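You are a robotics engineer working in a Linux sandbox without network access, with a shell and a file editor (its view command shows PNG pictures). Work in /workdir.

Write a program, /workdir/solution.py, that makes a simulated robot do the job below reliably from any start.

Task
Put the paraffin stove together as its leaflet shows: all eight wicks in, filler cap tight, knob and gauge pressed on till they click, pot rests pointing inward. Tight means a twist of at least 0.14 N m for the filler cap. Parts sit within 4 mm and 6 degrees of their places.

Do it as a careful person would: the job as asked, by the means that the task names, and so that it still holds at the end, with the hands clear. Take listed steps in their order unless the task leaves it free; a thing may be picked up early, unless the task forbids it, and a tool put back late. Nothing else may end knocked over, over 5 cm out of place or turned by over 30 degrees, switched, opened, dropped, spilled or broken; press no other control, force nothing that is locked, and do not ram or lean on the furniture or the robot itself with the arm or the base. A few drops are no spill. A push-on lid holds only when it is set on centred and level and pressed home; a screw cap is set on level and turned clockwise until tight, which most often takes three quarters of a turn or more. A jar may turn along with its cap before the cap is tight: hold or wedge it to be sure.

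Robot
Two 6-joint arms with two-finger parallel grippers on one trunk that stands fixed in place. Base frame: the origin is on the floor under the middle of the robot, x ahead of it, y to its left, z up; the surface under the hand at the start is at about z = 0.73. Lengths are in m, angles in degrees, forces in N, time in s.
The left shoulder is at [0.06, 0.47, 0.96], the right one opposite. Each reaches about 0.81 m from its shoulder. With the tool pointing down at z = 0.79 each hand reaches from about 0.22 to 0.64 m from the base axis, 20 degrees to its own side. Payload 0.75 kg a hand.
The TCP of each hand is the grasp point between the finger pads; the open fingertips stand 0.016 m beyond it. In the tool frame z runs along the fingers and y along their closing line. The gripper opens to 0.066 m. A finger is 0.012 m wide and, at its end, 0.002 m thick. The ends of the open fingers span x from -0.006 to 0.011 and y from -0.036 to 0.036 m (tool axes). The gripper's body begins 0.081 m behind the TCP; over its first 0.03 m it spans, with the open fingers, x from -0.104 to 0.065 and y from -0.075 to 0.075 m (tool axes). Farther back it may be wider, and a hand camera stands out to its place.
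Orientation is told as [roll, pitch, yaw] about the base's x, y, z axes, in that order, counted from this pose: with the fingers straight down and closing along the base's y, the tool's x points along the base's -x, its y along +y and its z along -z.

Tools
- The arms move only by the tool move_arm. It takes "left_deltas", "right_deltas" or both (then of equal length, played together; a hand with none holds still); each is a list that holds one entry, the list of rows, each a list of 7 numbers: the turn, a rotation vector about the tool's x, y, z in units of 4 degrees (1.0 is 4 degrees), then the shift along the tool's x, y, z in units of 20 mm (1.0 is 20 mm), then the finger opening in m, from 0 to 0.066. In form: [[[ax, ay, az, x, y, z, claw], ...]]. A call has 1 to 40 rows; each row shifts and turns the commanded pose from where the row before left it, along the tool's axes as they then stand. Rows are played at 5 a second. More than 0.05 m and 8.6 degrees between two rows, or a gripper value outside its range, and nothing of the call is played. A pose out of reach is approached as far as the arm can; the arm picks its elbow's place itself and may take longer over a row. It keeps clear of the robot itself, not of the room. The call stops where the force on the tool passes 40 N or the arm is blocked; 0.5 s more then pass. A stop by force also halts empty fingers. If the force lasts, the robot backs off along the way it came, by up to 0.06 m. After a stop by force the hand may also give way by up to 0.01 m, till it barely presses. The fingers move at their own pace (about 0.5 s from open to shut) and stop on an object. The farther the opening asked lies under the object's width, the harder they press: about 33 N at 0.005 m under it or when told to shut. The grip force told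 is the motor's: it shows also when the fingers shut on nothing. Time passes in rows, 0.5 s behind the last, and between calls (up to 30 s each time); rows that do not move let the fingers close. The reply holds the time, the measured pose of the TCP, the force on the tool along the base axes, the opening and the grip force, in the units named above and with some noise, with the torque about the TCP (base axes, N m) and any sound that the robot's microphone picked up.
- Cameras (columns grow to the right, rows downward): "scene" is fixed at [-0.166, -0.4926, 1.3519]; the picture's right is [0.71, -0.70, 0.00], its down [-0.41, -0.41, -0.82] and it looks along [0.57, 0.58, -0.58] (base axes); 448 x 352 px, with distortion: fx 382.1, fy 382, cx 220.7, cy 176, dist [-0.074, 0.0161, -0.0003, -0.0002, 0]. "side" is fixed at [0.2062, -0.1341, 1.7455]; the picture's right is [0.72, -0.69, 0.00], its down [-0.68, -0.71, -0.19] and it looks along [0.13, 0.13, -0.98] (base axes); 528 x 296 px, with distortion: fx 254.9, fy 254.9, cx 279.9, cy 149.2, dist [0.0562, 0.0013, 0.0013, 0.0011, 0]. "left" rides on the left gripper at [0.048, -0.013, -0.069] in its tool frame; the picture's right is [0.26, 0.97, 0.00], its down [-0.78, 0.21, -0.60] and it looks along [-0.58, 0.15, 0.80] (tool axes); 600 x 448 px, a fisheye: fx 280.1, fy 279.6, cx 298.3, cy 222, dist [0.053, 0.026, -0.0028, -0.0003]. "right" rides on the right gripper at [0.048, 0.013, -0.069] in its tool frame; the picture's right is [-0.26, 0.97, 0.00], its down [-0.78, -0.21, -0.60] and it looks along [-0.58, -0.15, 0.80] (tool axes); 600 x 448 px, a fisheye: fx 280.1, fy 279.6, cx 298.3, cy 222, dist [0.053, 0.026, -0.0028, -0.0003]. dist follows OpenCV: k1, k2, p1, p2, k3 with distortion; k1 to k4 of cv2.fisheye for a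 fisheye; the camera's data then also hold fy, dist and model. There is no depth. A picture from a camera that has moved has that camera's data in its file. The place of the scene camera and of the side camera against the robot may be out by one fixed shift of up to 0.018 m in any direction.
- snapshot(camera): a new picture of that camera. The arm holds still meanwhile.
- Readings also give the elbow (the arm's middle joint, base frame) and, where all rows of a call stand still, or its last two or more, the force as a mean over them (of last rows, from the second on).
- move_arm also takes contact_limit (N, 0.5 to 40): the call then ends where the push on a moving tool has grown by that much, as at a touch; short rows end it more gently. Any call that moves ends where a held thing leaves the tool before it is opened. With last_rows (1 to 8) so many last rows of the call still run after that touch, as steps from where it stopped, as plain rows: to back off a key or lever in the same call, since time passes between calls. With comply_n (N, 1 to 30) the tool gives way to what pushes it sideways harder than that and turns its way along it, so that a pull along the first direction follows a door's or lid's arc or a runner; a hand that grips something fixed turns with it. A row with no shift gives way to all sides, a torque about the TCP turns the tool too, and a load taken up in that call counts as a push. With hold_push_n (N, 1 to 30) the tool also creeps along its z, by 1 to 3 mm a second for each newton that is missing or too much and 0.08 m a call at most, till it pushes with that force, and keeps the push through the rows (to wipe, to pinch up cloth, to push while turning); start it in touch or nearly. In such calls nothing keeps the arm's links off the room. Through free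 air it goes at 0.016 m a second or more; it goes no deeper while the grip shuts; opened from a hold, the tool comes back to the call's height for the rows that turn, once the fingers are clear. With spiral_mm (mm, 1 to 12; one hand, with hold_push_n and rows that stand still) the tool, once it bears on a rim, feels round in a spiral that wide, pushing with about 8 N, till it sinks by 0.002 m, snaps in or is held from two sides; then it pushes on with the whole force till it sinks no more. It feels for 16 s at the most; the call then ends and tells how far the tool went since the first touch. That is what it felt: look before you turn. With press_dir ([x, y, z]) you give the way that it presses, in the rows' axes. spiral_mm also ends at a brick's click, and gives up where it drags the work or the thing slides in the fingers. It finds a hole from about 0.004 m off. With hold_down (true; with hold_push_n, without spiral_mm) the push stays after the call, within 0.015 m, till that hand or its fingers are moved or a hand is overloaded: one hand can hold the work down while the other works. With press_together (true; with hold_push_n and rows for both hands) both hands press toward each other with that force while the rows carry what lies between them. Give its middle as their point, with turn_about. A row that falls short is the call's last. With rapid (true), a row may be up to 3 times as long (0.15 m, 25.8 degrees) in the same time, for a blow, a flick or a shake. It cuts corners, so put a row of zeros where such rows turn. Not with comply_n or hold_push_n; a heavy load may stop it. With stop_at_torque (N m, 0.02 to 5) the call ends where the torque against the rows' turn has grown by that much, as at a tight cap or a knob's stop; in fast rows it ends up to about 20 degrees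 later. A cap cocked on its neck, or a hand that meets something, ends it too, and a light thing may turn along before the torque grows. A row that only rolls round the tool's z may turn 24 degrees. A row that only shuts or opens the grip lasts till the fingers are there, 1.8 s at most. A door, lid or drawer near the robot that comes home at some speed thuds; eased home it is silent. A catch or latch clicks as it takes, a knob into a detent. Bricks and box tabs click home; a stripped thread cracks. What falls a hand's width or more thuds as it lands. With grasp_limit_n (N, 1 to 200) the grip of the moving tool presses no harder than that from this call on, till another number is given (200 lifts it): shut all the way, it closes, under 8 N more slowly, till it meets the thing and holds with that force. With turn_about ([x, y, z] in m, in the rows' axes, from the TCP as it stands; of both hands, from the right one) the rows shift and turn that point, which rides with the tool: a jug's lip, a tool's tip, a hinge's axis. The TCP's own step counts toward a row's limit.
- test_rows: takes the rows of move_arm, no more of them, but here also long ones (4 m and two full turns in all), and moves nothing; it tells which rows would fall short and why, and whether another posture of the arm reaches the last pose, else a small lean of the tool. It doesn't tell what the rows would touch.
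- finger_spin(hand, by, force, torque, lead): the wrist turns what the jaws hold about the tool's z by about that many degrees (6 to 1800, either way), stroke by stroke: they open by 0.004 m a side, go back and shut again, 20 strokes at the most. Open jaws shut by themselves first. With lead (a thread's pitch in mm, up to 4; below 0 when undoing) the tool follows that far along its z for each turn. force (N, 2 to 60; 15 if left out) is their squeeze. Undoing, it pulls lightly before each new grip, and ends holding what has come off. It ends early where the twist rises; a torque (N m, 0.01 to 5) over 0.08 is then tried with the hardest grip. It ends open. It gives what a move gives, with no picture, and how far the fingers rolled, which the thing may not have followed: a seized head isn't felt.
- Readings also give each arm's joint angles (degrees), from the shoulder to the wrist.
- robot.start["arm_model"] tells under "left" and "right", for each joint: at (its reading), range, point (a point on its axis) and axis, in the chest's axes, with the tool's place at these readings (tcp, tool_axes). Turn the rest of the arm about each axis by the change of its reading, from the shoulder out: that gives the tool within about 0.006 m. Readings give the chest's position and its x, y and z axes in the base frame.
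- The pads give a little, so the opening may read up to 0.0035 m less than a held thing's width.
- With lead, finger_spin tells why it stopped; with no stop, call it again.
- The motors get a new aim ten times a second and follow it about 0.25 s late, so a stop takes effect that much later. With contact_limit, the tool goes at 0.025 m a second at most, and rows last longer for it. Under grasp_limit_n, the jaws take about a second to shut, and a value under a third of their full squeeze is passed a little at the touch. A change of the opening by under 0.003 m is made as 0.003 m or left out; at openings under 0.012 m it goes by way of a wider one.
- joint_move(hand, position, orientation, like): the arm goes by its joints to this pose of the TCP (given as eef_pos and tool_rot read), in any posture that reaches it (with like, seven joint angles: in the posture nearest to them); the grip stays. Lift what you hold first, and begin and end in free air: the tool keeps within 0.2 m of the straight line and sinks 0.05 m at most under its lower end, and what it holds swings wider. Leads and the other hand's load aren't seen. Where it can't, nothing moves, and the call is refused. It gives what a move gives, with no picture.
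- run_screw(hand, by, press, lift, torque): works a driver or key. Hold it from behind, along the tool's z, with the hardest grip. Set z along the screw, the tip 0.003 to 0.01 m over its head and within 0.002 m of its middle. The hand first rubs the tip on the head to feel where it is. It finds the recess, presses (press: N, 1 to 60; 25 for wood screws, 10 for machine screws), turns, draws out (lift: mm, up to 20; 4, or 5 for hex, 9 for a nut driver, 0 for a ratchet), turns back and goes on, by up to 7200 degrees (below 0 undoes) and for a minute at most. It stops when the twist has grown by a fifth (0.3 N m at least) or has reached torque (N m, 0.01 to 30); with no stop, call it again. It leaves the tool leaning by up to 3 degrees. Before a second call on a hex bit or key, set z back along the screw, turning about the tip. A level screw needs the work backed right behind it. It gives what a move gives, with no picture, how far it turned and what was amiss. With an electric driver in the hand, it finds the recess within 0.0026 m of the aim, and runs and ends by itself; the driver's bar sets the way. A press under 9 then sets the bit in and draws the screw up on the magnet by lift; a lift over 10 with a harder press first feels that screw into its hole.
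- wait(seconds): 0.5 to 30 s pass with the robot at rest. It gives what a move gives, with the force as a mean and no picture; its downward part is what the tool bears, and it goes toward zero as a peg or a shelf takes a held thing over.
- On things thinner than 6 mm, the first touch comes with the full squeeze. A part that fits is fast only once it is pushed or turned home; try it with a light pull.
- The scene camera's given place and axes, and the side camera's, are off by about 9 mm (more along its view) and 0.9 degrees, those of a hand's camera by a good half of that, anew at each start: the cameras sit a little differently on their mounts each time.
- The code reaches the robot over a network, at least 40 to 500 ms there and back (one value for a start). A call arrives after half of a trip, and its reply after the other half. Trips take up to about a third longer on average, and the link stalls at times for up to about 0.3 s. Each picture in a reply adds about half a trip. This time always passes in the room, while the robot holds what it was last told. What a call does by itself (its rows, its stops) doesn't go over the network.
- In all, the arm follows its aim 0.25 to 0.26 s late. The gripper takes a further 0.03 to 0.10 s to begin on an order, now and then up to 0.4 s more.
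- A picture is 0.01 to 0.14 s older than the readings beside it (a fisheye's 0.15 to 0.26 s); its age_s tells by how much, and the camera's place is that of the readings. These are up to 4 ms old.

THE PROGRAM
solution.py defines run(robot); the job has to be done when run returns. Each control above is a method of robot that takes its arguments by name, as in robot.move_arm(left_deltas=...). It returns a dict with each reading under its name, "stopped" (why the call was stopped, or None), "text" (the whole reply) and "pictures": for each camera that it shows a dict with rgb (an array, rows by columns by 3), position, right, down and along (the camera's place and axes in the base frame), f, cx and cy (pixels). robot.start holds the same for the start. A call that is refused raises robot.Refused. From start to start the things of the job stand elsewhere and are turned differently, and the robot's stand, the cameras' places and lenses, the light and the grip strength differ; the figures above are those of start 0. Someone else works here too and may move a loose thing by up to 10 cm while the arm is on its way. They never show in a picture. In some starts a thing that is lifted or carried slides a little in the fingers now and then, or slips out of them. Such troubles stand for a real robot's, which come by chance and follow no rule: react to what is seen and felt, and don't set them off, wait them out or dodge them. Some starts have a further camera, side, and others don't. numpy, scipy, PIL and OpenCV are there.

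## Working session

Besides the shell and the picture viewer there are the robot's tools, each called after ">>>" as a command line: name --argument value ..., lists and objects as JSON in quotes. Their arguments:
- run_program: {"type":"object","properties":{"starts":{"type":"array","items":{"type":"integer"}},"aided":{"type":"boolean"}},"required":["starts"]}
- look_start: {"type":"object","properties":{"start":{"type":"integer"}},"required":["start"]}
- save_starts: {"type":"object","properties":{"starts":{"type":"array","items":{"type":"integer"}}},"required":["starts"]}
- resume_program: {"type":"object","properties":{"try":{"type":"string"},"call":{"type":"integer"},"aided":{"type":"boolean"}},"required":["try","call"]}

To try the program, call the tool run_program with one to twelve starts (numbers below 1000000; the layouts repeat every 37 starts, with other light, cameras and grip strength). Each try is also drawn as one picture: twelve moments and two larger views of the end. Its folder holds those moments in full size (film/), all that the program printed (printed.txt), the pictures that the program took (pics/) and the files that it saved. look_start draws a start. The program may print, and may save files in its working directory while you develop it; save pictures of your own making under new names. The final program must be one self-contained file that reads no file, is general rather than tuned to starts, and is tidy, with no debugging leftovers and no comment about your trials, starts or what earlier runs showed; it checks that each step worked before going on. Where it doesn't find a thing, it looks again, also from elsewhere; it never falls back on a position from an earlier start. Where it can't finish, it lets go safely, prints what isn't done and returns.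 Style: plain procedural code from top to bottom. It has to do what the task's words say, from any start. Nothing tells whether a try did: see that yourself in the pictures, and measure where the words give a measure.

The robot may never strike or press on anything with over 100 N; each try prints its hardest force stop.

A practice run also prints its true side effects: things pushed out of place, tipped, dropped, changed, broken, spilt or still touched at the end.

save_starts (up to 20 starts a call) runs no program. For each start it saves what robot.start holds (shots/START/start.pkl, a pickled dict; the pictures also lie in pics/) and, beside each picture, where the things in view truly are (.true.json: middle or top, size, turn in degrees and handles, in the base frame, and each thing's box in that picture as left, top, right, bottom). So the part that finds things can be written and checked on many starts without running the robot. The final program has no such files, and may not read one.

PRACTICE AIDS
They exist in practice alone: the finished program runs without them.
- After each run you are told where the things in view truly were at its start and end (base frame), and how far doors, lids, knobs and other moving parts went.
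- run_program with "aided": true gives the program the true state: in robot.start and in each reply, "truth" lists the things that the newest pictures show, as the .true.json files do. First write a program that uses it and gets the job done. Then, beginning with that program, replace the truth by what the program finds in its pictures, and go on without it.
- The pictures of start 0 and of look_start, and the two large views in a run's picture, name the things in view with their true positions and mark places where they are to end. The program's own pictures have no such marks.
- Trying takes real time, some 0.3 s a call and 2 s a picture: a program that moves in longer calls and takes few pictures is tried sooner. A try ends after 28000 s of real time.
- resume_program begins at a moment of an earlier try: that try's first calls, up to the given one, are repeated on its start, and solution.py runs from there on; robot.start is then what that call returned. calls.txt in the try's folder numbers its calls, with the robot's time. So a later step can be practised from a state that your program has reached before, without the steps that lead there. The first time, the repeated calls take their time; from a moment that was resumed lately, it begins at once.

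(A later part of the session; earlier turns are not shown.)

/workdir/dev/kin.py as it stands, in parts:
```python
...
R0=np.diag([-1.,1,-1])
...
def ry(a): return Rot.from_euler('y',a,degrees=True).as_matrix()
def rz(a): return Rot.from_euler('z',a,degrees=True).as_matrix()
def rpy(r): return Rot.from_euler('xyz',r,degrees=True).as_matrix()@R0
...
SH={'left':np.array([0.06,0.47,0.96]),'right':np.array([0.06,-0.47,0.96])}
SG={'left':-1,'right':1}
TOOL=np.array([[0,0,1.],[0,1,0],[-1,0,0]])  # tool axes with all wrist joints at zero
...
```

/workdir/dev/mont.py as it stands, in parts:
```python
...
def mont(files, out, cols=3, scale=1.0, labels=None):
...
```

View /workdir/v/a.png

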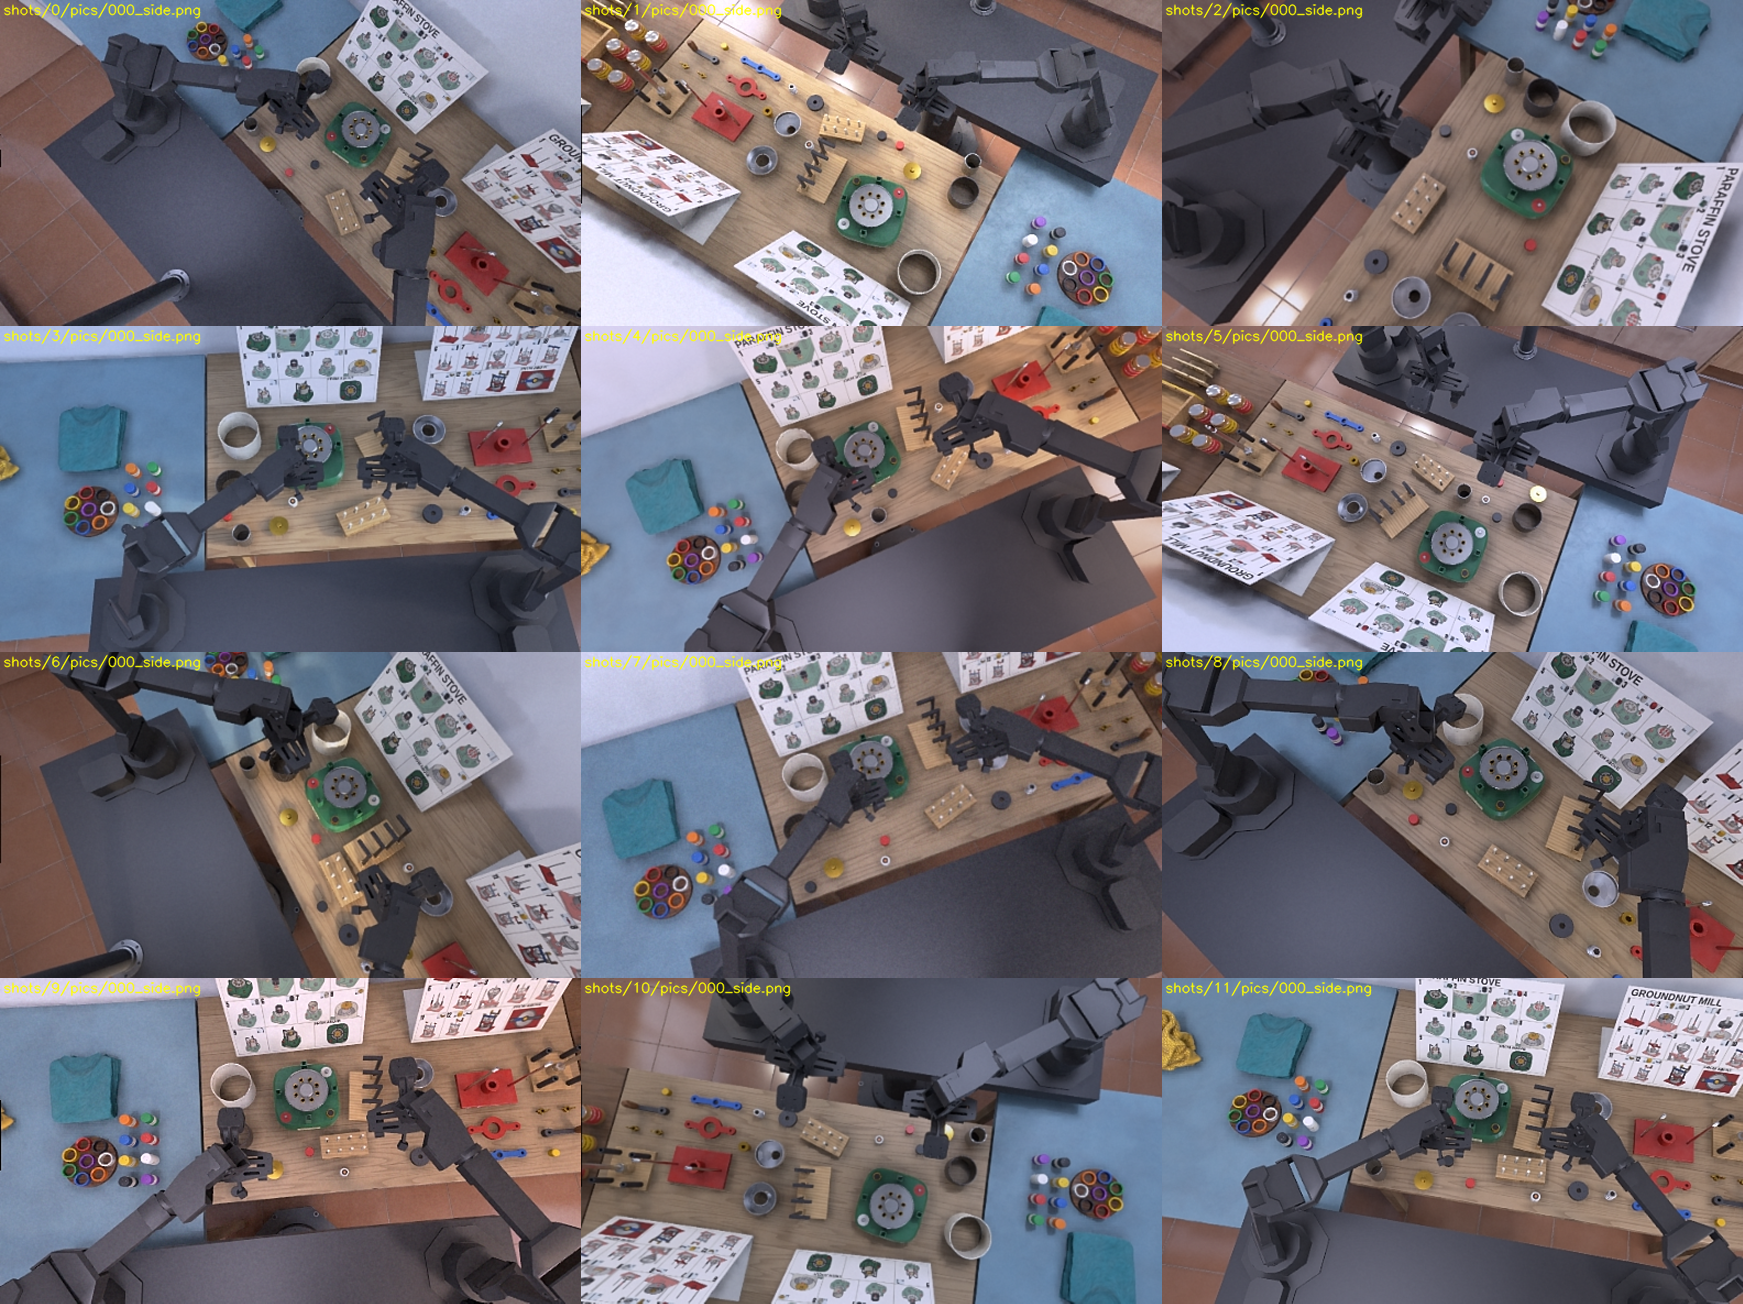

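```bash
cd /workdir; cat > dev/lib.py <<'EOF'
import numpy as np, time, pickle, cv2
from kin import *
def ik(h,p,R):
    s=SG[h]; w=p-0.2*R[:,2]-SH[h]
    az=np.degrees(np.arctan2(w[1],w[0])); r=np.hypot(w[0],w[1]); d=np.linalg.norm(w)
    a,b=np.hypot(0.06,0.3),0.3
    if d>a+b: return None,d
    el=np.degrees(np.arctan2(w[2],r))
    up=el+np.degrees(np.arccos((a*a+d*d-b*b)/(2*a*d))); fo=el-np.degrees(np.arccos((b*b+d*d-a*a)/(2*b*d)))
    q2=90-up-11.31; q4=90-q2-fo
    W=(rz(az)@ry(-fo)).T@R@TOOL.T
    e=Rot.from_matrix(W).as_euler('XYX',degrees=True)
    return np.array([s*az,q2,0,q4,s*e[0],e[1],s*e[2]]),d
def rows(p0,Ra,p1,Rb,grip,step=0.03,ang=6):
    rv=Rot.from_matrix(Ra.T@Rb).as_rotvec()
    n=int(max(1,np.ceil(np.linalg.norm(p1-p0)/step),np.ceil(np.degrees(np.linalg.norm(rv))/ang)))
    out=[];R=Ra
    for i in range(n):
        d=R.T@((p1-p0)/n)
        out.append([*(np.degrees(rv/n)/4),*(d/0.02),grip])
        R=R@Rot.from_rotvec(rv/n).as_matrix()
    return [[float(x) for x in r] for r in out]
def lean(h,p,deg,roll=0):
    v=np.array(p[:2])-SH[h][:2]; az=np.degrees(np.arctan2(v[1],v[0]))
    return rz(az)@ry(-deg)@R0@rz(roll)
class Bot:
    def __init__(s,robot):
        s.r=robot; st=robot.start; s.last=st
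        s.cmd={h:(np.array(st[h+'_eef_pos']),rpy(st[h+'_tool_rot'])) for h in SH}
        s.g={h:0.066 for h in SH}; s.log=[]
    def pose(s,h): return np.array(s.last[h+'_eef_pos']),rpy(s.last[h+'_tool_rot'])
    def go(s,h,p,R=None,g=None,step=0.03,ang=6,hold=0,quiet=False,**kw):
        p=np.array(p,float)
        if R is None: R=s.cmd[h][1]
        elif np.ndim(R)==1: R=rpy(R)
        if g is not None: s.g[h]=g
        q,d=ik(h,p,R)
        if q is None: print('UNREACHABLE',h,p,d); return None
        rw=rows(*s.cmd[h],p,R,s.g[h],step,ang)+[[0,0,0,0,0,0,s.g[h]]]*hold
        while rw:
            rep=s.r.move_arm(**{h+'_deltas':[rw[:40]]},**kw); rw=rw[40:]
            if rep['stopped']: break
        s.cmd[h]=(p,R); s.last=rep
        s.log.append(dict(kind='go',h=h,p=p,R=R,q=q,rep=rep))
        pm,Rm=s.pose(h)
        if not quiet: print('GO',h,np.round(p,4),'d%.3f'%d,'err',np.round((pm-p)*1000,1),np.round(np.degrees(Rot.from_matrix(Rm@R.T).as_rotvec()),1),'dq',np.round(np.array(rep[h+'_joint angles'])-q,1),'F',rep[h+'_wrist_force'],rep[h+'_ft_torque'],'w',rep[h+'_grip_width'],rep[h+'_grip_force'],rep['stopped'] or '')
        return rep
    def snap(s,c):
        r=s.r.snapshot(camera=c); s.log.append(dict(kind='snap',c=c,pic=r['pictures'][c],rep=s.last,truth=r.get('truth'))); return r['pictures'][c]
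    def save(s): pickle.dump(s.log,open('log.pkl','wb'))
EOF
cat > solution.py <<'EOF'
import sys; sys.path.insert(0,'/workdir/dev')
from lib import *
def run(robot):
    b=Bot(robot); h='left'
    b.go('right',[0.3,-0.3,1.05],[0,0,0])
    b.go(h,[0.55,0.25,1.02],[0,-35,0]); b.snap(h)
    for y in (0.33,0.24,0.15):
        for z,x in ((1.03,0.70),(0.95,0.67)):
            b.go(h,[x,y,z],[0,-35,0],hold=1); b.snap(h)
    b.go(h,[0.50,0.25,1.0],[0,0,0])
    p=np.array([0.50,0.25,0.95])
    b.go(h,p,[0,0,0]); b.snap(h)
    for i in range(3): b.go(h,p)
    for ax in range(3):
        for sg in (1,-1):
            for i in range(8):
                p[ax]+=sg*0.001; b.go(h,p)
    b.save()
EOF
```

```text
(no output)
```

>>> run_program --starts '[19]'

```text
start 19: the program ran to its end; ended at 53 s after 66 calls; force stops 0; side effects: none; picture: runs/005_start19/film.png
truly, at the start (base frame, m): stove tank middle [0.56, 0.213, 0.78], turned 80.0 degrees; stove wick middle [0.295, 0.04, 0.767], turned 21.0 degrees; stove wick middle [0.329, 0.053, 0.767], turned 21.0 degrees; stove wick middle [0.308, 0.006, 0.767], turned 21.0 degrees; stove wick middle [0.342, 0.019, 0.767], turned 21.0 degrees; stove wick middle [0.321, -0.027, 0.767], turned 21.0 degrees; stove wick middle [0.355, -0.014, 0.767], turned 21.0 degrees; stove wick middle [0.334, -0.061, 0.767], turned 21.0 degrees; stove wick middle [0.367, -0.048, 0.767], turned 21.0 degrees; inner sleeve middle [0.318, 0.119, 0.767], turned 4.0 degrees; outer sleeve middle [0.404, 0.412, 0.764], turned 85.0 degrees; heat shield middle [0.576, 0.419, 0.774], turned -88.0 degrees; flame spreader middle [0.275, 0.403, 0.743], turned -164.0 degrees; pot rest middle [0.451, -0.031, 0.819], turned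 -76.0 degrees; pot rest middle [0.492, -0.02, 0.819], turned -76.0 degrees; pot rest middle [0.532, -0.01, 0.819], turned -76.0 degrees
truly, at the end (base frame, m): stove tank middle [0.56, 0.213, 0.78], turned 80.0 degrees; stove wick middle [0.295, 0.04, 0.767], turned 21.0 degrees; stove wick middle [0.329, 0.053, 0.767], turned 21.0 degrees; stove wick middle [0.308, 0.006, 0.767], turned 21.0 degrees; stove wick middle [0.342, 0.019, 0.767], turned 21.0 degrees; stove wick middle [0.321, -0.027, 0.767], turned 21.0 degrees; stove wick middle [0.355, -0.014, 0.767], turned 21.0 degrees; stove wick middle [0.334, -0.061, 0.767], turned 21.0 degrees; stove wick middle [0.367, -0.048, 0.767], turned 21.0 degrees; inner sleeve middle [0.318, 0.119, 0.767], turned 4.0 degrees; outer sleeve middle [0.404, 0.412, 0.764], turned 85.0 degrees; heat shield middle [0.576, 0.419, 0.774], turned -88.0 degrees; flame spreader middle [0.275, 0.403, 0.743], turned -164.0 degrees; pot rest middle [0.451, -0.031, 0.819], turned -76.0 degrees; pot rest middle [0.492, -0.02, 0.819], turned -76.0 degrees; pot rest middle [0.532, -0.01, 0.819], turned -76.0 degrees
1, -2.1] [-0.05, -0.15, 0.03] w 0.066 0.1 
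GO left [0.5   0.25  0.952] d0.528 err [ 0.   0.7 -8.9] [0.5 0.7 0.2] dq [ 0.   1.   0.   0.3 -0.2 -0.3  0.2] F [-1.1, 0.0, -1.7] [-0.07, -0.1, -0.03] w 0.066 0.1 
GO left [0.5   0.25  0.953] d0.528 err [-0.2  0.8 -9.7] [0.6 0.7 0.2] dq [ 0.   1.   0.   0.4 -0.2 -0.4  0.2] F [1.2, 0.7, -1.1] [-0.06, -0.12, -0.02] w 0.066 0.1 
GO left [0.5   0.25  0.954] d0.529 err [ -0.9   1.1 -10.5] [0.6 0.8 0.2] dq [ 0.   0.9  0.   0.4 -0.2 -0.4  0.2] F [1.3, -0.1, -1.2] [-0.03, -0.15, -0.03] w 0.066 0.0 
GO left [0.5   0.25  0.955] d0.529 err [ -1.2   1.2 -11.2] [0.6 0.9 0.2] dq [ 0.   1.   0.   0.6 -0.2 -0.5  0.2] F [-0.9, 0.6, -2.3] [-0.07, -0.16, 0.01] w 0.066 0.1 
GO left [0.5   0.25  0.956] d0.530 err [ -1.4   1.  -11.9] [0.7 1.  0.2] dq [ 0.   1.   0.   0.7 -0.2 -0.4  0.2] F [-1.2, 0.5, -2.4] [-0.04, -0.12, 0.0] w 0.066 0.1 
GO left [0.5   0.25  0.957] d0.530 err [ -1.6   1.1 -11.9] [0.7 1.1 0.2] dq [ 0.   1.   0.   0.8 -0.2 -0.4  0.2] F [-2.0, 1.3, -3.3] [-0.04, -0.16, -0.03] w 0.066 0.0 
GO left [0.5   0.25  0.958] d0.530 err [ -0.8   0.7 -10.5] [0.6 0.9 0.2] dq [ 0.   1.1  0.   0.4 -0.2 -0.4  0.2] F [-3.0, 1.0, -2.2] [-0.05, -0.12, 0.03] w 0.066 0.0 
GO left [0.5   0.25  0.957] d0.530 err [-0.7  0.6 -9.1] [0.6 0.8 0.2] dq [ 0.   1.   0.   0.2 -0.2 -0.1  0.2] F [-0.8, 0.3, -2.9] [-0.06, -0.07, -0.01] w 0.066 0.2 
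GO left [0.5   0.25  0.956] d0.530 err [-0.5  0.5 -7.8] [0.6 0.8 0.2] dq [ 0.   1.   0.   0.  -0.1  0.1  0.2] F [1.1, -1.5, -0.3] [0.08, 0.08, 0.01] w 0.066 0.1 
GO left [0.5   0.25  0.955] d0.529 err [-0.2  0.4 -6.6] [0.6 0.7 0.2] dq [ 0.   1.   0.  -0.1 -0.1  0.1  0.2] F [1.9, -1.2, 0.1] [0.09, 0.12, -0.01] w 0.066 0.0 
GO left [0.5   0.25  0.954] d0.529 err [ 0.5  0.2 -6. ] [0.5 0.5 0.2] dq [ 0.   0.8  0.  -0.3 -0.1  0.1  0.2] F [4.2, -1.2, 1.3] [0.07, 0.11, 0.0] w 0.066 0.0 
GO left [0.5   0.25  0.953] d0.528 err [ 0.3  0.  -5.7] [0.4 0.5 0.2] dq [ 0.   0.8  0.  -0.2 -0.1 -0.   0.2] F [4.7, -2.6, 1.1] [0.09, 0.13, -0.04] w 0.066 0.1 
GO left [0.5   0.25  0.952] d0.528 err [ 0.   0.4 -5.7] [0.5 0.5 0.2] dq [ 0.   0.8  0.  -0.1 -0.1  0.1  0.2] F [5.7, -2.8, 1.4] [0.08, 0.14, 0.03] w 0.066 0.0 
GO left [0.5   0.25  0.951] d0.528 err [ 0.2  0.3 -4.7] [0.4 0.5 0.2] dq [ 0.   0.8  0.  -0.3 -0.1  0.1  0.2] F [4.1, -2.6, 1.3] [0.06, 0.16, -0.02] w 0.066 0.0 
GO left [0.5  0.25 0.95] d0.527 err [ 0.4  0.2 -3.8] [0.4 0.4 0.2] dq [ 0.   0.7  0.  -0.3 -0.1  0.2  0.2] F [3.2, -2.2, 1.2] [0.09, 0.15, -0.03] w 0.066 0.0
```

```bash
cd /workdir; cut -c4-200 runs/005_start19/printed.txt | head -48; python3 - <<'EOF'
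import cv2,glob
from dev.mont import mont
fs=sorted(glob.glob('runs/005_start19/pics/*_left.png'))[1:]
print(fs)
fs=[cv2.rotate(cv2.imread(f),cv2.ROTATE_180) for f in fs]
mont(fs[1:7],'v/a.png',2,1.5)
EOF
```

```text
right [ 0.3  -0.3   1.05] d0.413 err [ 0.1  0.7 -1.3] [ 0.3  0.4 -0. ] dq [-0.2  0.3  0.  -0.1  0.5 -0.1 -0.2] F [3.5, 2.7, 1.3] [0.04, -0.1, -0.04] w 0.066 0.1 
left [0.55 0.25 1.02] d0.489 err [-0.4  1.2  3. ] [-0.1  0.1  0.3] dq [-0.1 -0.1  0.  -0.4  0.2  0.6 -0.1] F [2.6, -2.2, 1.7] [0.09, 0.1, 0.02] w 0.066 0.1 
left [0.7  0.33 1.03] d0.592 err [-3.3 -3.1 -0.2] [-0.2 -0.2  0.1] dq [ 0.4 -1.1  0.   2.4 -0.3 -1.3  0.8] F [-9.9, 2.9, -2.9] [0.0, -0.08, -0.01] w 0.066 0.1 
left [0.67 0.33 0.95] d0.537 err [ -3.3   0.  -22. ] [0.4 2.  0.2] dq [ 0.1  1.6  0.   0.8 -0.1 -0.2  0.3] F [8.9, -2.6, 0.0] [0.02, 0.15, 0.03] w 0.066 0.0 
EACHABLE left [0.7  0.24 1.03] 0.6192743249434972
left [0.67 0.24 0.95] d0.567 err [-1.7  1.5  6. ] [-0.2 -0.3  0.1] dq [-0.1 -0.8  0.   0.5  0.1  0.1 -0.1] F [-8.1, 3.2, -1.6] [-0.11, -0.11, -0.04] w 0.066 0.1 
EACHABLE left [0.7  0.15 1.03] 0.6580278789946701
EACHABLE left [0.67 0.15 0.95] 0.6094019538475315
left [0.5  0.25 1.  ] d0.547 err [  7.8   0.6 -13.4] [0.8 0.7 0.3] dq [-0.4  2.6  0.  -1.6 -0.3  0.1 -0.1] F [7.7, -4.3, 0.7] [-0.05, -0.1, -0.02] w 0.066 0.1 
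left [0.5  0.25 0.95] d0.527 err [ 1.9  3.2 -6.8] [0.8 1.  0.3] dq [-0.4  1.4  0.  -0.9 -0.2  0.8 -0.1] F [7.0, -3.2, 0.8] [0.06, 0.08, -0.03] w 0.066 0.0 
left [0.5  0.25 0.95] d0.527 err [ 1.3  3.1 -8. ] [0.8 1.  0.3] dq [-0.3  1.4  0.  -0.6 -0.2  0.6 -0.1] F [6.8, -2.8, 0.0] [0.1, 0.1, -0.04] w 0.066 0.0 
left [0.5  0.25 0.95] d0.527 err [ 1.2  3.1 -7.9] [0.8 1.  0.3] dq [-0.3  1.3  0.  -0.6 -0.2  0.6 -0.1] F [5.7, -2.4, 0.2] [0.08, 0.07, -0.03] w 0.066 0.0 
left [0.5  0.25 0.95] d0.527 err [ 1.1  3.1 -7.9] [0.8 1.  0.3] dq [-0.3  1.3  0.  -0.5 -0.2  0.5 -0.1] F [5.8, -2.4, 0.2] [0.09, 0.06, 0.0] w 0.066 0.1 
left [0.501 0.25  0.95 ] d0.528 err [ 0.1  3.  -7.8] [0.8 1.  0.3] dq [-0.2  1.1  0.  -0.2 -0.2  0.4 -0. ] F [3.6, -1.6, -0.2] [0.05, 0.09, -0.02] w 0.066 0.2 
left [0.502 0.25  0.95 ] d0.529 err [-0.9  2.9 -7.6] [0.8 1.  0.2] dq [-0.2  0.9  0.   0.1 -0.2  0.3  0. ] F [1.1, 0.0, -0.7] [0.05, 0.03, -0.03] w 0.066 0.0 
left [0.503 0.25  0.95 ] d0.530 err [-1.   2.5 -6.3] [0.7 0.8 0.2] dq [-0.1  0.7  0.   0.1 -0.2  0.1  0.1] F [-2.2, 1.5, -2.7] [0.02, -0.01, -0.03] w 0.066 0.0 
left [0.504 0.25  0.95 ] d0.531 err [-1.3  1.7 -5.6] [0.6 0.6 0.2] dq [-0.1  0.5  0.   0.4 -0.2 -0.   0.1] F [-2.5, 1.2, -1.8] [0.03, -0.05, 0.03] w 0.066 0.0 
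left [0.505 0.25  0.95 ] d0.532 err [-0.5  1.  -3. ] [0.4 0.2 0.2] dq [-0.   0.3  0.   0.2 -0.2 -0.   0.2] F [-4.1, 1.5, -2.4] [-0.02, -0.13, -0.05] w 0.066 0.1 
left [0.506 0.25  0.95 ] d0.532 err [-1.3  0.8 -2.4] [0.4 0.2 0.2] dq [ 0.   0.1  0.   0.4 -0.2 -0.2  0.2] F [-4.1, 1.7, -1.6] [-0.04, -0.15, 0.01] w 0.066 0.1 
left [0.507 0.25  0.95 ] d0.533 err [-1.   0.4 -0.1] [ 0.2 -0.1  0.3] dq [ 0.1 -0.1  0.   0.3 -0.2 -0.1  0.3] F [-4.7, 1.7, -1.9] [-0.02, -0.13, 0.01] w 0.066 0.1 
left [0.508 0.25  0.95 ] d0.534 err [-1.7  0.3  0.3] [ 0.2 -0.2  0.3] dq [ 0.1 -0.3  0.   0.5 -0.2 -0.2  0.3] F [-5.1, 2.8, -1.5] [-0.03, -0.11, 0.01] w 0.066 0.1 
left [0.507 0.25  0.95 ] d0.533 err [-0.1  0.2  0.9] [ 0.1 -0.2  0.3] dq [ 0.1 -0.1  0.   0.1 -0.2 -0.1  0.3] F [-3.0, 0.6, -1.0] [-0.04, -0.07, 0.0] w 0.066 0.0 
left [0.506 0.25  0.95 ] d0.532 err [0.8 0.2 0.9] [ 0.1 -0.2  0.3] dq [ 0.   0.1  0.  -0.3 -0.2  0.   0.2] F [0.3, -0.4, 1.0] [0.04, 0.02, 0.01] w 0.066 0.0 
left [0.505 0.25  0.95 ] d0.532 err [1.8 0.2 0.8] [ 0.1 -0.2  0.3] dq [-0.   0.3  0.  -0.6 -0.2  0.2  0.2] F [1.0, -0.1, 0.4] [0.0, -0.03, -0.02] w 0.066 0.0 
left [0.504 0.25  0.95 ] d0.531 err [ 2.   0.8 -0.3] [0.2 0.  0.3] dq [-0.1  0.5  0.  -0.7 -0.2  0.3  0.1] F [3.9, -1.1, 2.1] [0.06, 0.08, -0.04] w 0.066 0.1 
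left [0.503 0.25  0.95 ] d0.530 err [ 2.1  1.1 -2.5] [0.3 0.1 0.3] dq [-0.1  0.7  0.  -0.6 -0.2  0.2  0.1] F [4.0, -1.4, 0.9] [0.07, 0.08, 0.0] w 0.066 0.0 
left [0.502 0.25  0.95 ] d0.529 err [ 2.   1.2 -3.9] [0.4 0.3 0.2] dq [-0.2  0.9  0.  -0.6 -0.2  0.3  0. ] F [4.7, -1.2, 0.6] [0.09, 0.1, 0.0] w 0.066 0.0 
left [0.501 0.25  0.95 ] d0.528 err [ 1.5  1.2 -6.8] [0.5 0.6 0.2] dq [-0.1  1.1  0.  -0.4 -0.2  0.2  0.1] F [4.9, -2.1, 1.4] [0.06, 0.11, -0.06] w 0.066 0.1 
left [0.5  0.25 0.95] d0.527 err [ 0.8  1.3 -8.5] [0.6 0.8 0.2] dq [-0.1  1.2  0.  -0.3 -0.2  0.1  0.1] F [5.7, -3.8, 1.9] [0.05, 0.09, -0.01] w 0.066 0.1 
left [0.5   0.251 0.95 ] d0.527 err [ 0.6  0.3 -8.5] [0.6 0.8 0.2] dq [ 0.   1.3  0.  -0.5 -0.2  0.2  0.2] F [6.0, -1.9, 1.4] [0.08, 0.08, -0.02] w 0.066 0.0 
left [0.5   0.252 0.95 ] d0.527 err [ 0.2 -0.6 -9.9] [0.7 1.  0.2] dq [ 0.1  1.4  0.  -0.3 -0.2  0.2  0.3] F [7.1, -3.4, -0.4] [0.09, 0.13, -0.02] w 0.066 0.0 
left [0.5   0.253 0.95 ] d0.526 err [ 0.1 -1.5 -9.8] [0.7 1.  0.2] dq [ 0.2  1.5  0.  -0.5 -0.2  0.2  0.4] F [5.3, -3.0, -0.1] [0.08, 0.11, 0.02] w 0.066 0.0 
left [0.5   0.254 0.95 ] d0.526 err [ -0.5  -2.2 -10.9] [0.8 1.1 0.2] dq [ 0.4  1.6  0.  -0.4 -0.2  0.2  0.6] F [6.7, -3.6, 0.4] [0.11, 0.1, -0.03] w 0.066 0.2 
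left [0.5   0.255 0.95 ] d0.525 err [ -0.8  -1.9 -11.9] [0.8 1.2 0.3] dq [ 0.4  1.6  0.  -0.3 -0.2  0.1  0.7] F [6.9, -4.1, 0.6] [0.08, 0.12, -0.01] w 0.066 0.0 
left [0.5   0.256 0.95 ] d0.525 err [ -1.   -1.7 -12.5] [0.8 1.2 0.3] dq [ 0.3  1.7  0.  -0.3 -0.2  0.1  0.7] F [7.1, -3.9, 0.3] [0.07, 0.11, -0.01] w 0.066 0.1 
left [0.5   0.257 0.95 ] d0.524 err [ -0.9  -1.5 -13.5] [0.8 1.3 0.3] dq [ 0.3  1.8  0.  -0.2 -0.2  0.   0.6] F [5.1, -1.5, 0.1] [0.06, 0.12, 0.01] w 0.066 0.1 
left [0.5   0.258 0.95 ] d0.524 err [ -0.5  -1.7 -13.5] [0.8 1.3 0.3] dq [ 0.3  1.8  0.  -0.4 -0.2  0.1  0.6] F [4.0, -2.4, -1.5] [0.0, 0.01, 0.0] w 0.066 0.1 
left [0.5   0.257 0.95 ] d0.524 err [ -0.5  -0.7 -13.3] [0.8 1.2 0.3] dq [ 0.2  1.7  0.  -0.2 -0.2  0.   0.5] F [5.2, -3.0, -1.2] [0.02, -0.02, 0.0] w 0.066 0.0 
left [0.5   0.256 0.95 ] d0.525 err [ -0.5   0.3 -13.2] [0.8 1.2 0.3] dq [ 0.1  1.6  0.   0.  -0.2 -0.1  0.4] F [7.1, -3.3, 0.1] [0.08, 0.06, -0.01] w 0.066 0.1 
left [0.5   0.255 0.95 ] d0.525 err [ -0.6   1.3 -13.1] [0.8 1.2 0.3] dq [-0.   1.5  0.   0.2 -0.2 -0.2  0.3] F [3.3, -2.5, -0.5] [0.05, 0.08, -0.01] w 0.066 0.2 
left [0.5   0.254 0.95 ] d0.526 err [ -0.9   1.  -12.5] [0.8 1.2 0.3] dq [-0.   1.4  0.   0.3 -0.2 -0.2  0.3] F [0.5, -1.2, -1.8] [0.02, -0.03, -0.02] w 0.066 0.1 
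left [0.5   0.253 0.95 ] d0.526 err [ -0.9   1.8 -12.3] [0.8 1.2 0.3] dq [-0.1  1.2  0.   0.4 -0.2 -0.2  0.1] F [-0.6, 1.1, -2.7] [-0.01, -0.06, -0.02] w 0.066 0.0 
left [0.5   0.252 0.95 ] d0.527 err [ -0.9   1.4 -10.8] [0.7 1.  0.2] dq [-0.1  1.1  0.   0.4 -0.2 -0.2  0.2] F [-1.5, 1.0, -1.9] [-0.07, -0.12, 0.0] w 0.066 0.1 
left [0.5   0.251 0.95 ] d0.527 err [ -0.8   2.2 -10.4] [0.7 0.9 0.2] dq [-0.1  1.   0.   0.4 -0.2 -0.2  0.1] F [-1.3, 1.3, -2.3] [-0.02, -0.14, -0.04] w 0.066 0.0 
left [0.5  0.25 0.95] d0.527 err [ -1.4   1.7 -10.1] [0.7 0.9 0.2] dq [-0.1  0.9  0.   0.6 -0.2 -0.3  0.1] F [-1.4, 0.6, -1.4] [-0.08, -0.18, -0.03] w 0.066 0.0 
left [0.5   0.25  0.951] d0.528 err [ 0.1  0.9 -8.1] [0.5 0.7 0.2] dq [-0.1  1.   0.   0.1 -0.2 -0.2  0.1] F [-3.1, 1.1, -2.1] [-0.05, -0.15, 0.03] w 0.066 0.1 
left [0.5   0.25  0.952] d0.528 err [ 0.   0.7 -8.9] [0.5 0.7 0.2] dq [ 0.   1.   0.   0.3 -0.2 -0.3  0.2] F [-1.1, 0.0, -1.7] [-0.07, -0.1, -0.03] w 0.066 0.1 
left [0.5   0.25  0.953] d0.528 err [-0.2  0.8 -9.7] [0.6 0.7 0.2] dq [ 0.   1.   0.   0.4 -0.2 -0.4  0.2] F [1.2, 0.7, -1.1] [-0.06, -0.12, -0.02] w 0.066 0.1 
['runs/005_start19/pics/003_left.png', 'runs/005_start19/pics/006_left.png', 'runs/005_start19/pics/008_left.png', 'runs/005_start19/pics/009_left.png', 'runs/005_start19/pics/011_left.png', 'runs/005_start19/pics/012_left.png', 'runs/005_start19/pics/013_left.png', 'runs/005_start19/pics/017_left.png']
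```

View /workdir/v/a.png

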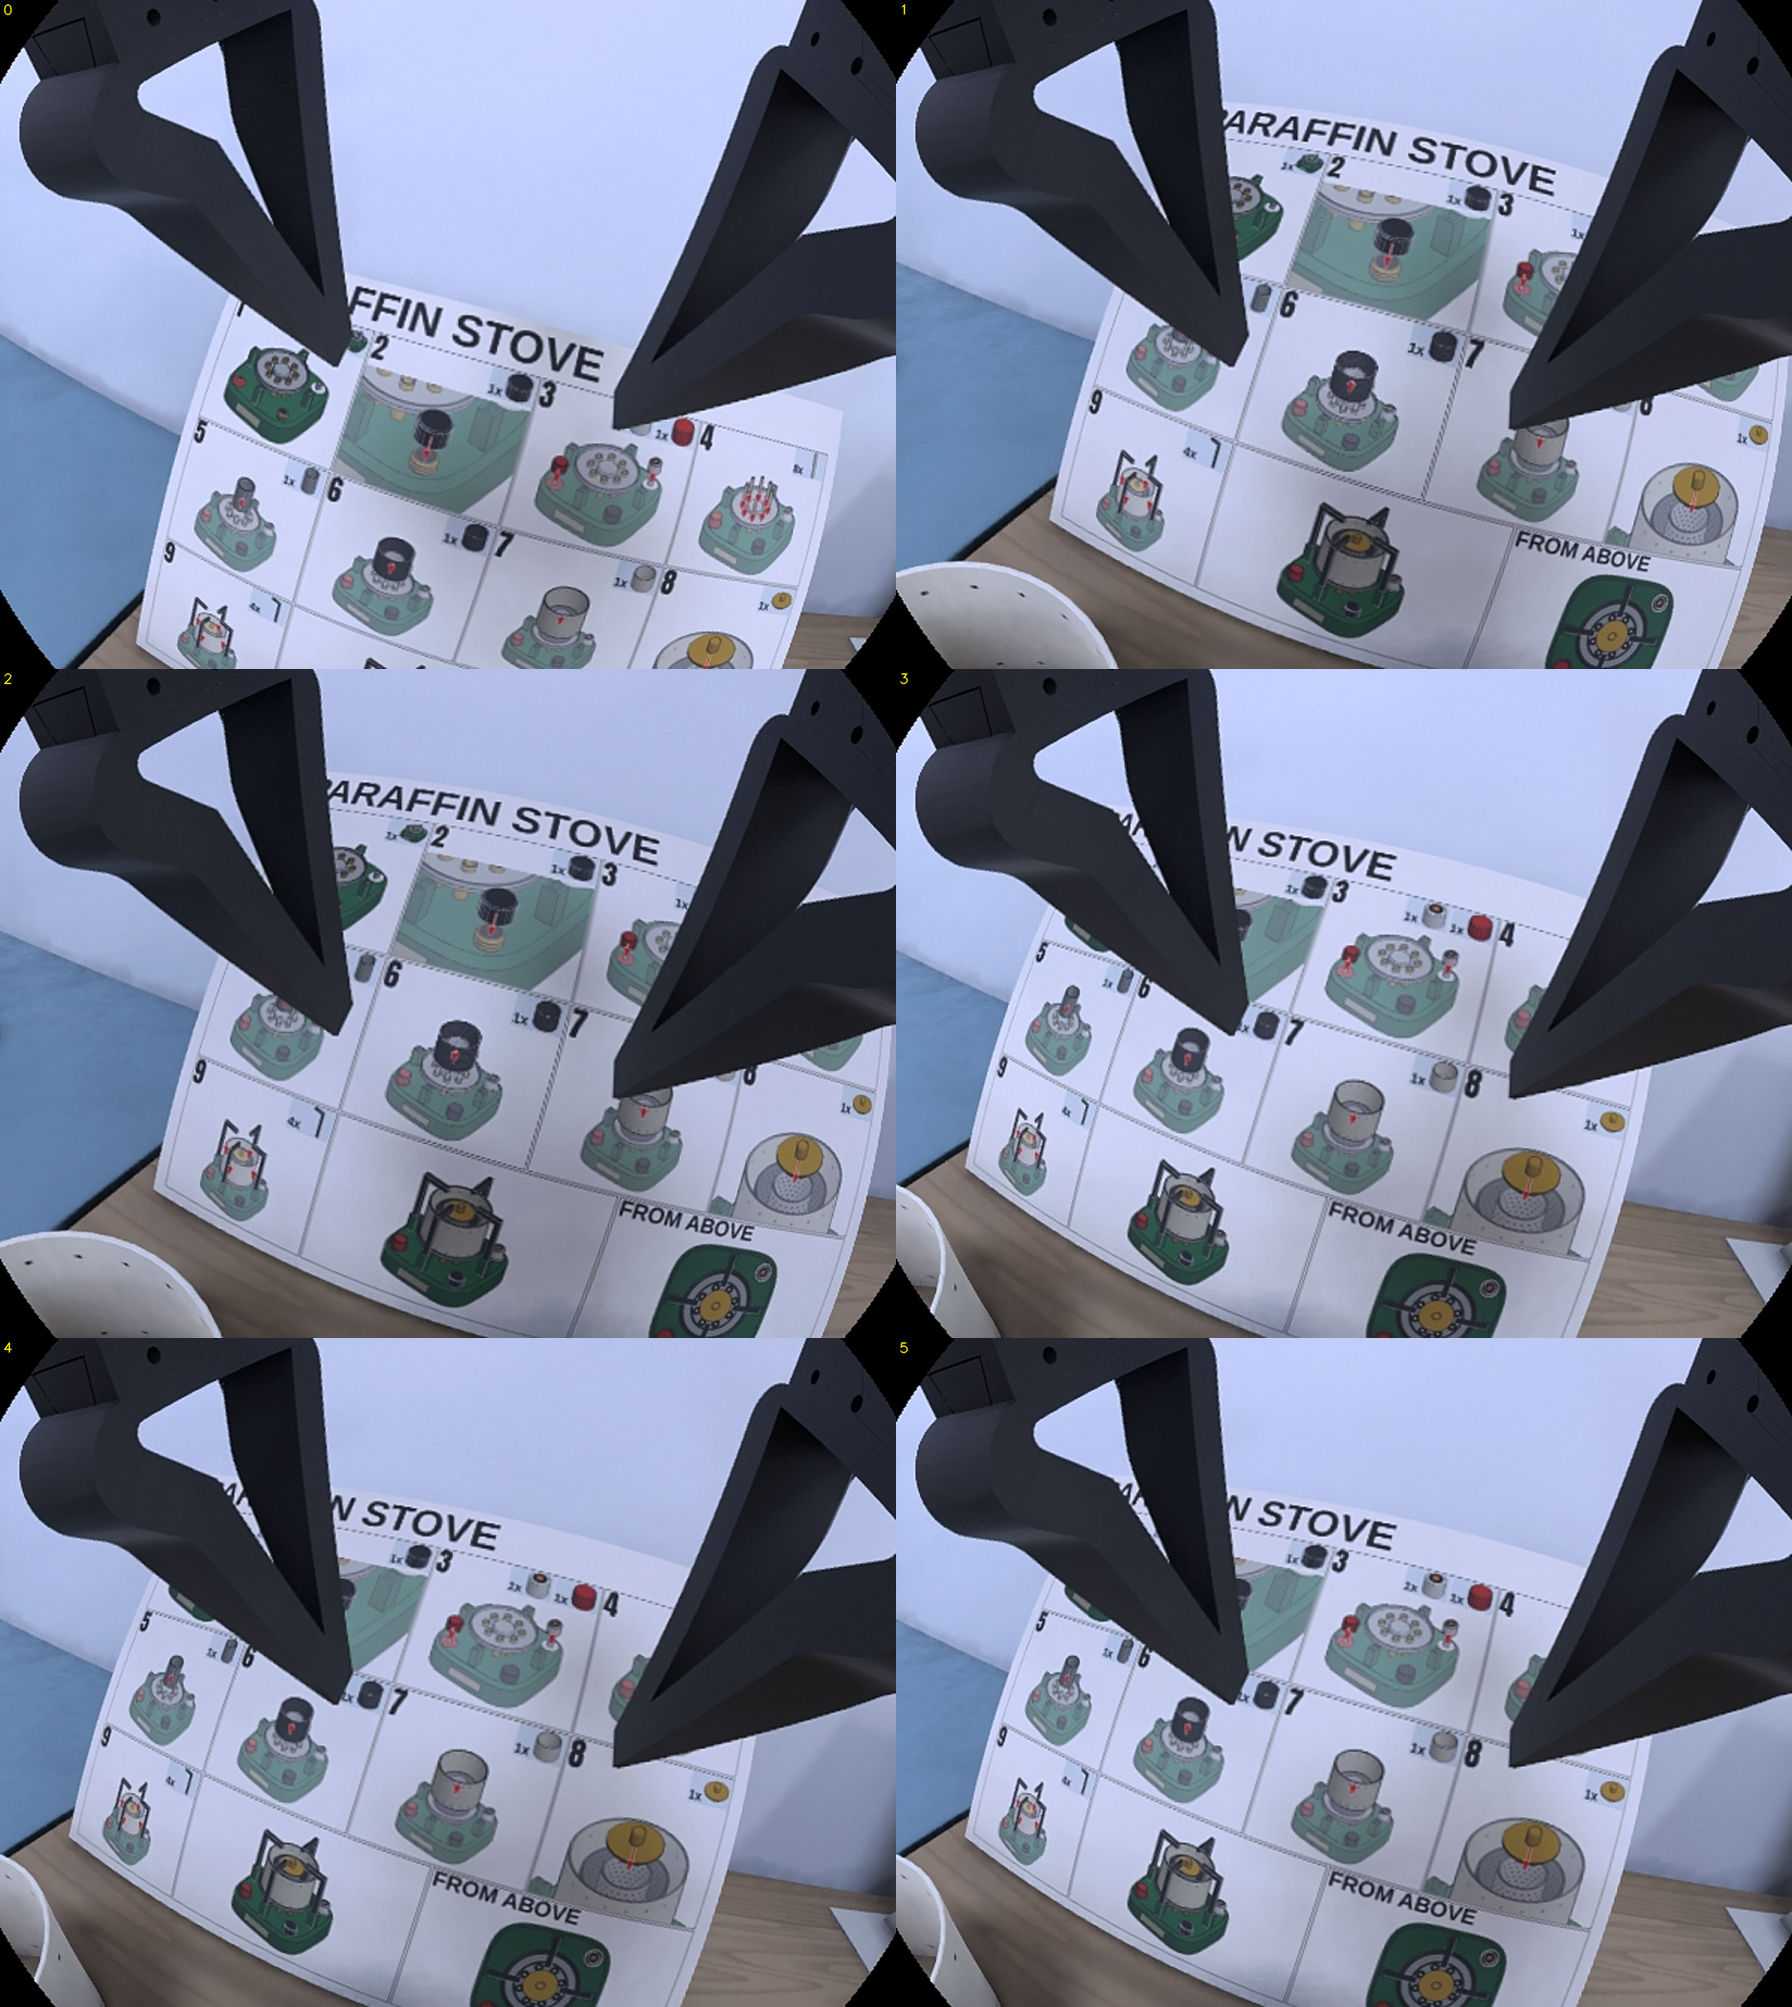

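```bash
cd /workdir; cat > solution.py <<'EOF'
import sys; sys.path.insert(0,'/workdir/dev')
from lib import *
def run(robot):
    b=Bot(robot); h='left'
    b.go('right',[0.3,-0.35,1.05],[0,0,0])
    c=np.array([0.51,0.14,0])
    T=[t for t in robot.start['truth'] if t['name']=='stove tank'][0]; print(T)
    c=np.array(T['centre'])*[1,1,0]
    for g in (0.05,0.035,0.02,0.01,0.0,0.066):
        b.go(h,[0.40,0.2,1.0],[0,0,0],g=g,hold=3); b.snap(h)
    for z in (0.95,0.88):
        for yaw in (-150,-100,-50,0,50,100)[::1 if z>0.9 else -1]:
            R=rpy([0,0,yaw])
            b.go(h,c+[0,0,z]-R[:,0]*0.0,R,hold=1); b.snap(h)
    b.go(h,c+[0,0,0.9],[0,0,-40],hold=1); b.snap(h)
    for d in ([-0.06,0.06],[-0.06,-0.06],[0.03,0.07],[-0.075,0]):
        b.go(h,c+[*d,0.87],[0,0,-40],hold=1); b.snap(h)
    b.go(h,c+[-0.15,0.0,0.92],[0,0,0],hold=1); b.snap(h)
    b.go(h,c+[-0.14,0.0,0.87],[0,-30,0],hold=1); b.snap(h)
    b.go(h,c+[-0.14,0.0,0.83],[0,-40,0],hold=1); b.snap(h)
    b.go(h,[0.3,0.3,1.0],[0,0,0])
    h='right'
    b.go(h,[0.37,-0.09,0.95],[0,0,0],hold=1); b.snap(h)
    b.go(h,[0.37,-0.09,0.85],[0,0,0],hold=1); b.snap(h)
    b.go(h,[0.37,-0.09,0.83],[0,0,90],hold=1); b.snap(h)
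    b.go(h,[0.37,-0.09,0.97],[0,0,90],hold=1); b.snap(h)
    b.go(h,[0.46,-0.07,0.97],[0,0,90],hold=1); b.snap(h)
    b.go(h,[0.46,-0.07,0.95],[0,0,0],hold=1); b.snap(h)
    b.go(h,[0.46,-0.16,0.95],[0,0,90],hold=1); b.snap(h)
    b.go(h,[0.47,-0.14,0.90],[0,-40,90],hold=1); b.snap(h)
    b.go(h,[0.47,-0.16,0.97],[0,0,90],hold=1)
    b.go(h,[0.35,-0.07,0.97],[0,0,0],hold=1)
    b.go(h,[0.36,-0.04,0.88],[0,-40,0],hold=1); b.snap(h)
    b.save()
EOF
```

```text
(no output)
```

>>> run_program --starts '[6]' --aided true

```text
start 6: the program ran to its end; ended at 100 s after 74 calls; force stops 0; side effects: none; picture: runs/006_start6/film.png
truly, at the start (base frame, m): stove tank middle [0.505, 0.135, 0.78], turned -90.0 degrees; stove wick middle [0.355, -0.033, 0.767], turned -1.0 degrees; stove wick middle [0.391, -0.034, 0.767], turned -1.0 degrees; stove wick middle [0.354, -0.069, 0.767], turned -1.0 degrees; stove wick middle [0.39, -0.07, 0.767], turned -1.0 degrees; stove wick middle [0.353, -0.105, 0.767], turned -1.0 degrees; stove wick middle [0.389, -0.106, 0.767], turned -1.0 degrees; stove wick middle [0.352, -0.141, 0.767], turned -1.0 degrees; stove wick middle [0.388, -0.142, 0.767], turned -1.0 degrees; inner sleeve middle [0.287, 0.352, 0.767], turned 173.0 degrees; outer sleeve middle [0.388, 0.308, 0.764], turned 2.0 degrees; heat shield middle [0.573, 0.333, 0.774], turned -108.0 degrees; flame spreader middle [0.325, 0.154, 0.743], turned 104.0 degrees; pot rest middle [0.45, -0.056, 0.819], turned -86.0 degrees; pot rest middle [0.491, -0.053, 0.819], turned -86.0 degrees; pot rest middle [0.533, -0.05, 0.819], turned -86.0 degrees
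truly, at the end (base frame, m): stove tank middle [0.505, 0.135, 0.78], turned -90.0 degrees; stove wick middle [0.355, -0.033, 0.767], turned -1.0 degrees; stove wick middle [0.391, -0.034, 0.767], turned -1.0 degrees; stove wick middle [0.354, -0.069, 0.767], turned -1.0 degrees; stove wick middle [0.39, -0.07, 0.767], turned -1.0 degrees; stove wick middle [0.353, -0.105, 0.767], turned -1.0 degrees; stove wick middle [0.389, -0.106, 0.767], turned -1.0 degrees; stove wick middle [0.352, -0.141, 0.767], turned -1.0 degrees; stove wick middle [0.388, -0.142, 0.767], turned -1.0 degrees; inner sleeve middle [0.287, 0.352, 0.767], turned 173.0 degrees; outer sleeve middle [0.388, 0.308, 0.764], turned 2.0 degrees; heat shield middle [0.573, 0.333, 0.774], turned -108.0 degrees; flame spreader middle [0.325, 0.154, 0.743], turned 104.0 degrees; pot rest middle [0.45, -0.056, 0.819], turned -86.0 degrees; pot rest middle [0.491, -0.053, 0.819], turned -86.0 degrees; pot rest middle [0.533, -0.05, 0.819], turned -86.0 degrees
O left [0.355 0.135 0.92 ] d0.474 err [ 3.  -1.3 -9.5] [ 0.6  0.4 -0.3] dq [-0.1  1.8  0.  -0.7 -0.1 -0.2 -0.4] F [4.8, -5.0, -2.2] [-0.13, -0.14, -0.03] w 0.0659 0.1 
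GO left [0.365 0.135 0.87 ] d0.401 err [ 1.3  0.5 -3.1] [0.5 0.2 0.5] dq [-0.1  0.8  0.  -0.6  0.2  0.6 -0.1] F [3.1, -3.3, 0.8] [0.11, 0.02, 0.08] w 0.0659 0.0 
GO left [0.365 0.135 0.83 ] d0.379 err [ 4.5 -1.   9.4] [-0.9 -0.6  0.5] dq [-0.4 -0.8  0.  -0.6  0.4  0.3 -0.4] F [0.5, -1.2, 1.8] [0.11, -0.05, 0.08] w 0.0659 0.1 
GO left [0.3 0.3 1. ] d0.380 err [-1.6 -2.1 -7.5] [ 0.6  0.4 -0.2] dq [ 0.7  0.8  0.   0.7 -0.2 -0.8  0.5] F [-0.4, 0.0, -3.4] [-0.06, -0.12, 0.02] w 0.0659 0.1 
GO right [ 0.37 -0.09  0.95] d0.526 err [-0.1 -3.5  4.4] [ 0.2 -0.2 -0.1] dq [-0.2 -0.9  0.   0.6  0.  -0.1 -0.2] F [-4.2, -5.0, -1.8] [0.14, -0.07, 0.01] w 0.0659 0.1 
GO right [ 0.37 -0.09  0.85] d0.499 err [1.9 1.5 8.4] [ 0.5 -0.5 -0.1] dq [ 0.  -0.5  0.  -0.7  0.   0.6  0. ] F [-0.6, 0.6, 1.4] [-0.07, 0.08, -0.02] w 0.0659 0.0 
GO right [ 0.37 -0.09  0.83] d0.495 err [2.5 2.5 7.8] [ 0.6 -0.7 -0.1] dq [ 0.  -0.5  0.  -0.6 -0.3  0.2  0.2] F [0.5, 1.4, 1.5] [-0.12, 0.09, -0.01] w 0.0659 0.1 
GO right [ 0.37 -0.09  0.97] d0.533 err [  0.3   0.5 -16. ] [-1.4  0.8 -0.1] dq [ 0.1  1.9  0.   0.1 -0.2 -0.4  0.1] F [0.0, -1.6, -3.4] [0.08, -0.13, 0.0] w 0.0659 0.1 
GO right [ 0.46 -0.07  0.97] d0.603 err [-1.2  1.6  3.8] [ 0.1 -0.4 -0.1] dq [ 0.2  0.4  0.  -1.3 -0.2  0.6  0.2] F [-5.8, -4.8, -2.1] [0.06, -0.09, 0.0] w 0.0659 0.0 
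GO right [ 0.46 -0.07  0.95] d0.597 err [  0.    0.5 -13.4] [-1.3  1.1  0.3] dq [ 0.1  2.7  0.  -2.4 -0.1  1.5 -0.3] F [8.0, 7.2, 1.0] [-0.1, 0.14, 0.03] w 0.0659 0.0 
GO right [ 0.46 -0.16  0.95] d0.541 err [  0.5   1.1 -12.5] [-0.9  1.3 -0.2] dq [ 0.   2.   0.  -0.7  0.   0.4  0.2] F [7.9, 5.6, 0.9] [-0.07, 0.11, -0.02] w 0.0659 0.1 
GO right [ 0.47 -0.14  0.9 ] d0.466 err [-2.2  1.8 -3.5] [-0.5  0.6  0.3] dq [ 0.3  0.6  0.  -0.4 -0.6  0.3  0.5] F [2.7, 1.6, 0.5] [-0.07, 0.09, 0.07] w 0.0659 0.1 
GO right [ 0.47 -0.16  0.97] d0.555 err [-1.  -0.2  5.2] [ 0.3 -0.3 -0.1] dq [ 0.  -0.5  0.   0.1  0.   0.1  0.1] F [-7.7, -4.1, -2.4] [0.06, -0.1, 0.02] w 0.0659 0.0 
GO right [ 0.35 -0.07  0.97] d0.537 err [  2.4  -0.1 -12.5] [-1.3  0.7  0. ] dq [-0.2  1.9  0.  -0.7 -0.1  0.3 -0.2] F [3.8, 4.7, -0.1] [-0.07, 0.02, 0.02] w 0.0659 0.0 
GO right [ 0.36 -0.04  0.88] d0.469 err [2.5 0.5 8.9] [ 0.5 -0.3 -0.3] dq [-0.2 -0.5  0.  -0.8  0.3  0.6 -0.6] F [1.0, 0.7, 2.0] [-0.04, 0.04, -0.14] w 0.0659 0.0
```

```bash
cd /workdir; python3 - <<'EOF'
import cv2,glob,pickle
from dev.mont import mont
L=[l for l in pickle.load(open('runs/006_start6/log.pkl','rb')) if l['kind']=='snap']
ims=[l['pic']['rgb'][::-1,::-1,::-1].copy() for l in L]
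print(len(ims))
mont(ims[:6],'v/a.png',3,1,[str(i) for i in range(6)])
mont([ims[i] for i in (8,13,15,19,20,21,23,24,25)],'v/b.png',3,1,[str(i) for i in (8,13,15,19,20,21,23,24,25)])
mont(ims[26:],'v/c.png',3,1,[str(i) for i in range(26,40)])
EOF
```

```text
35
```

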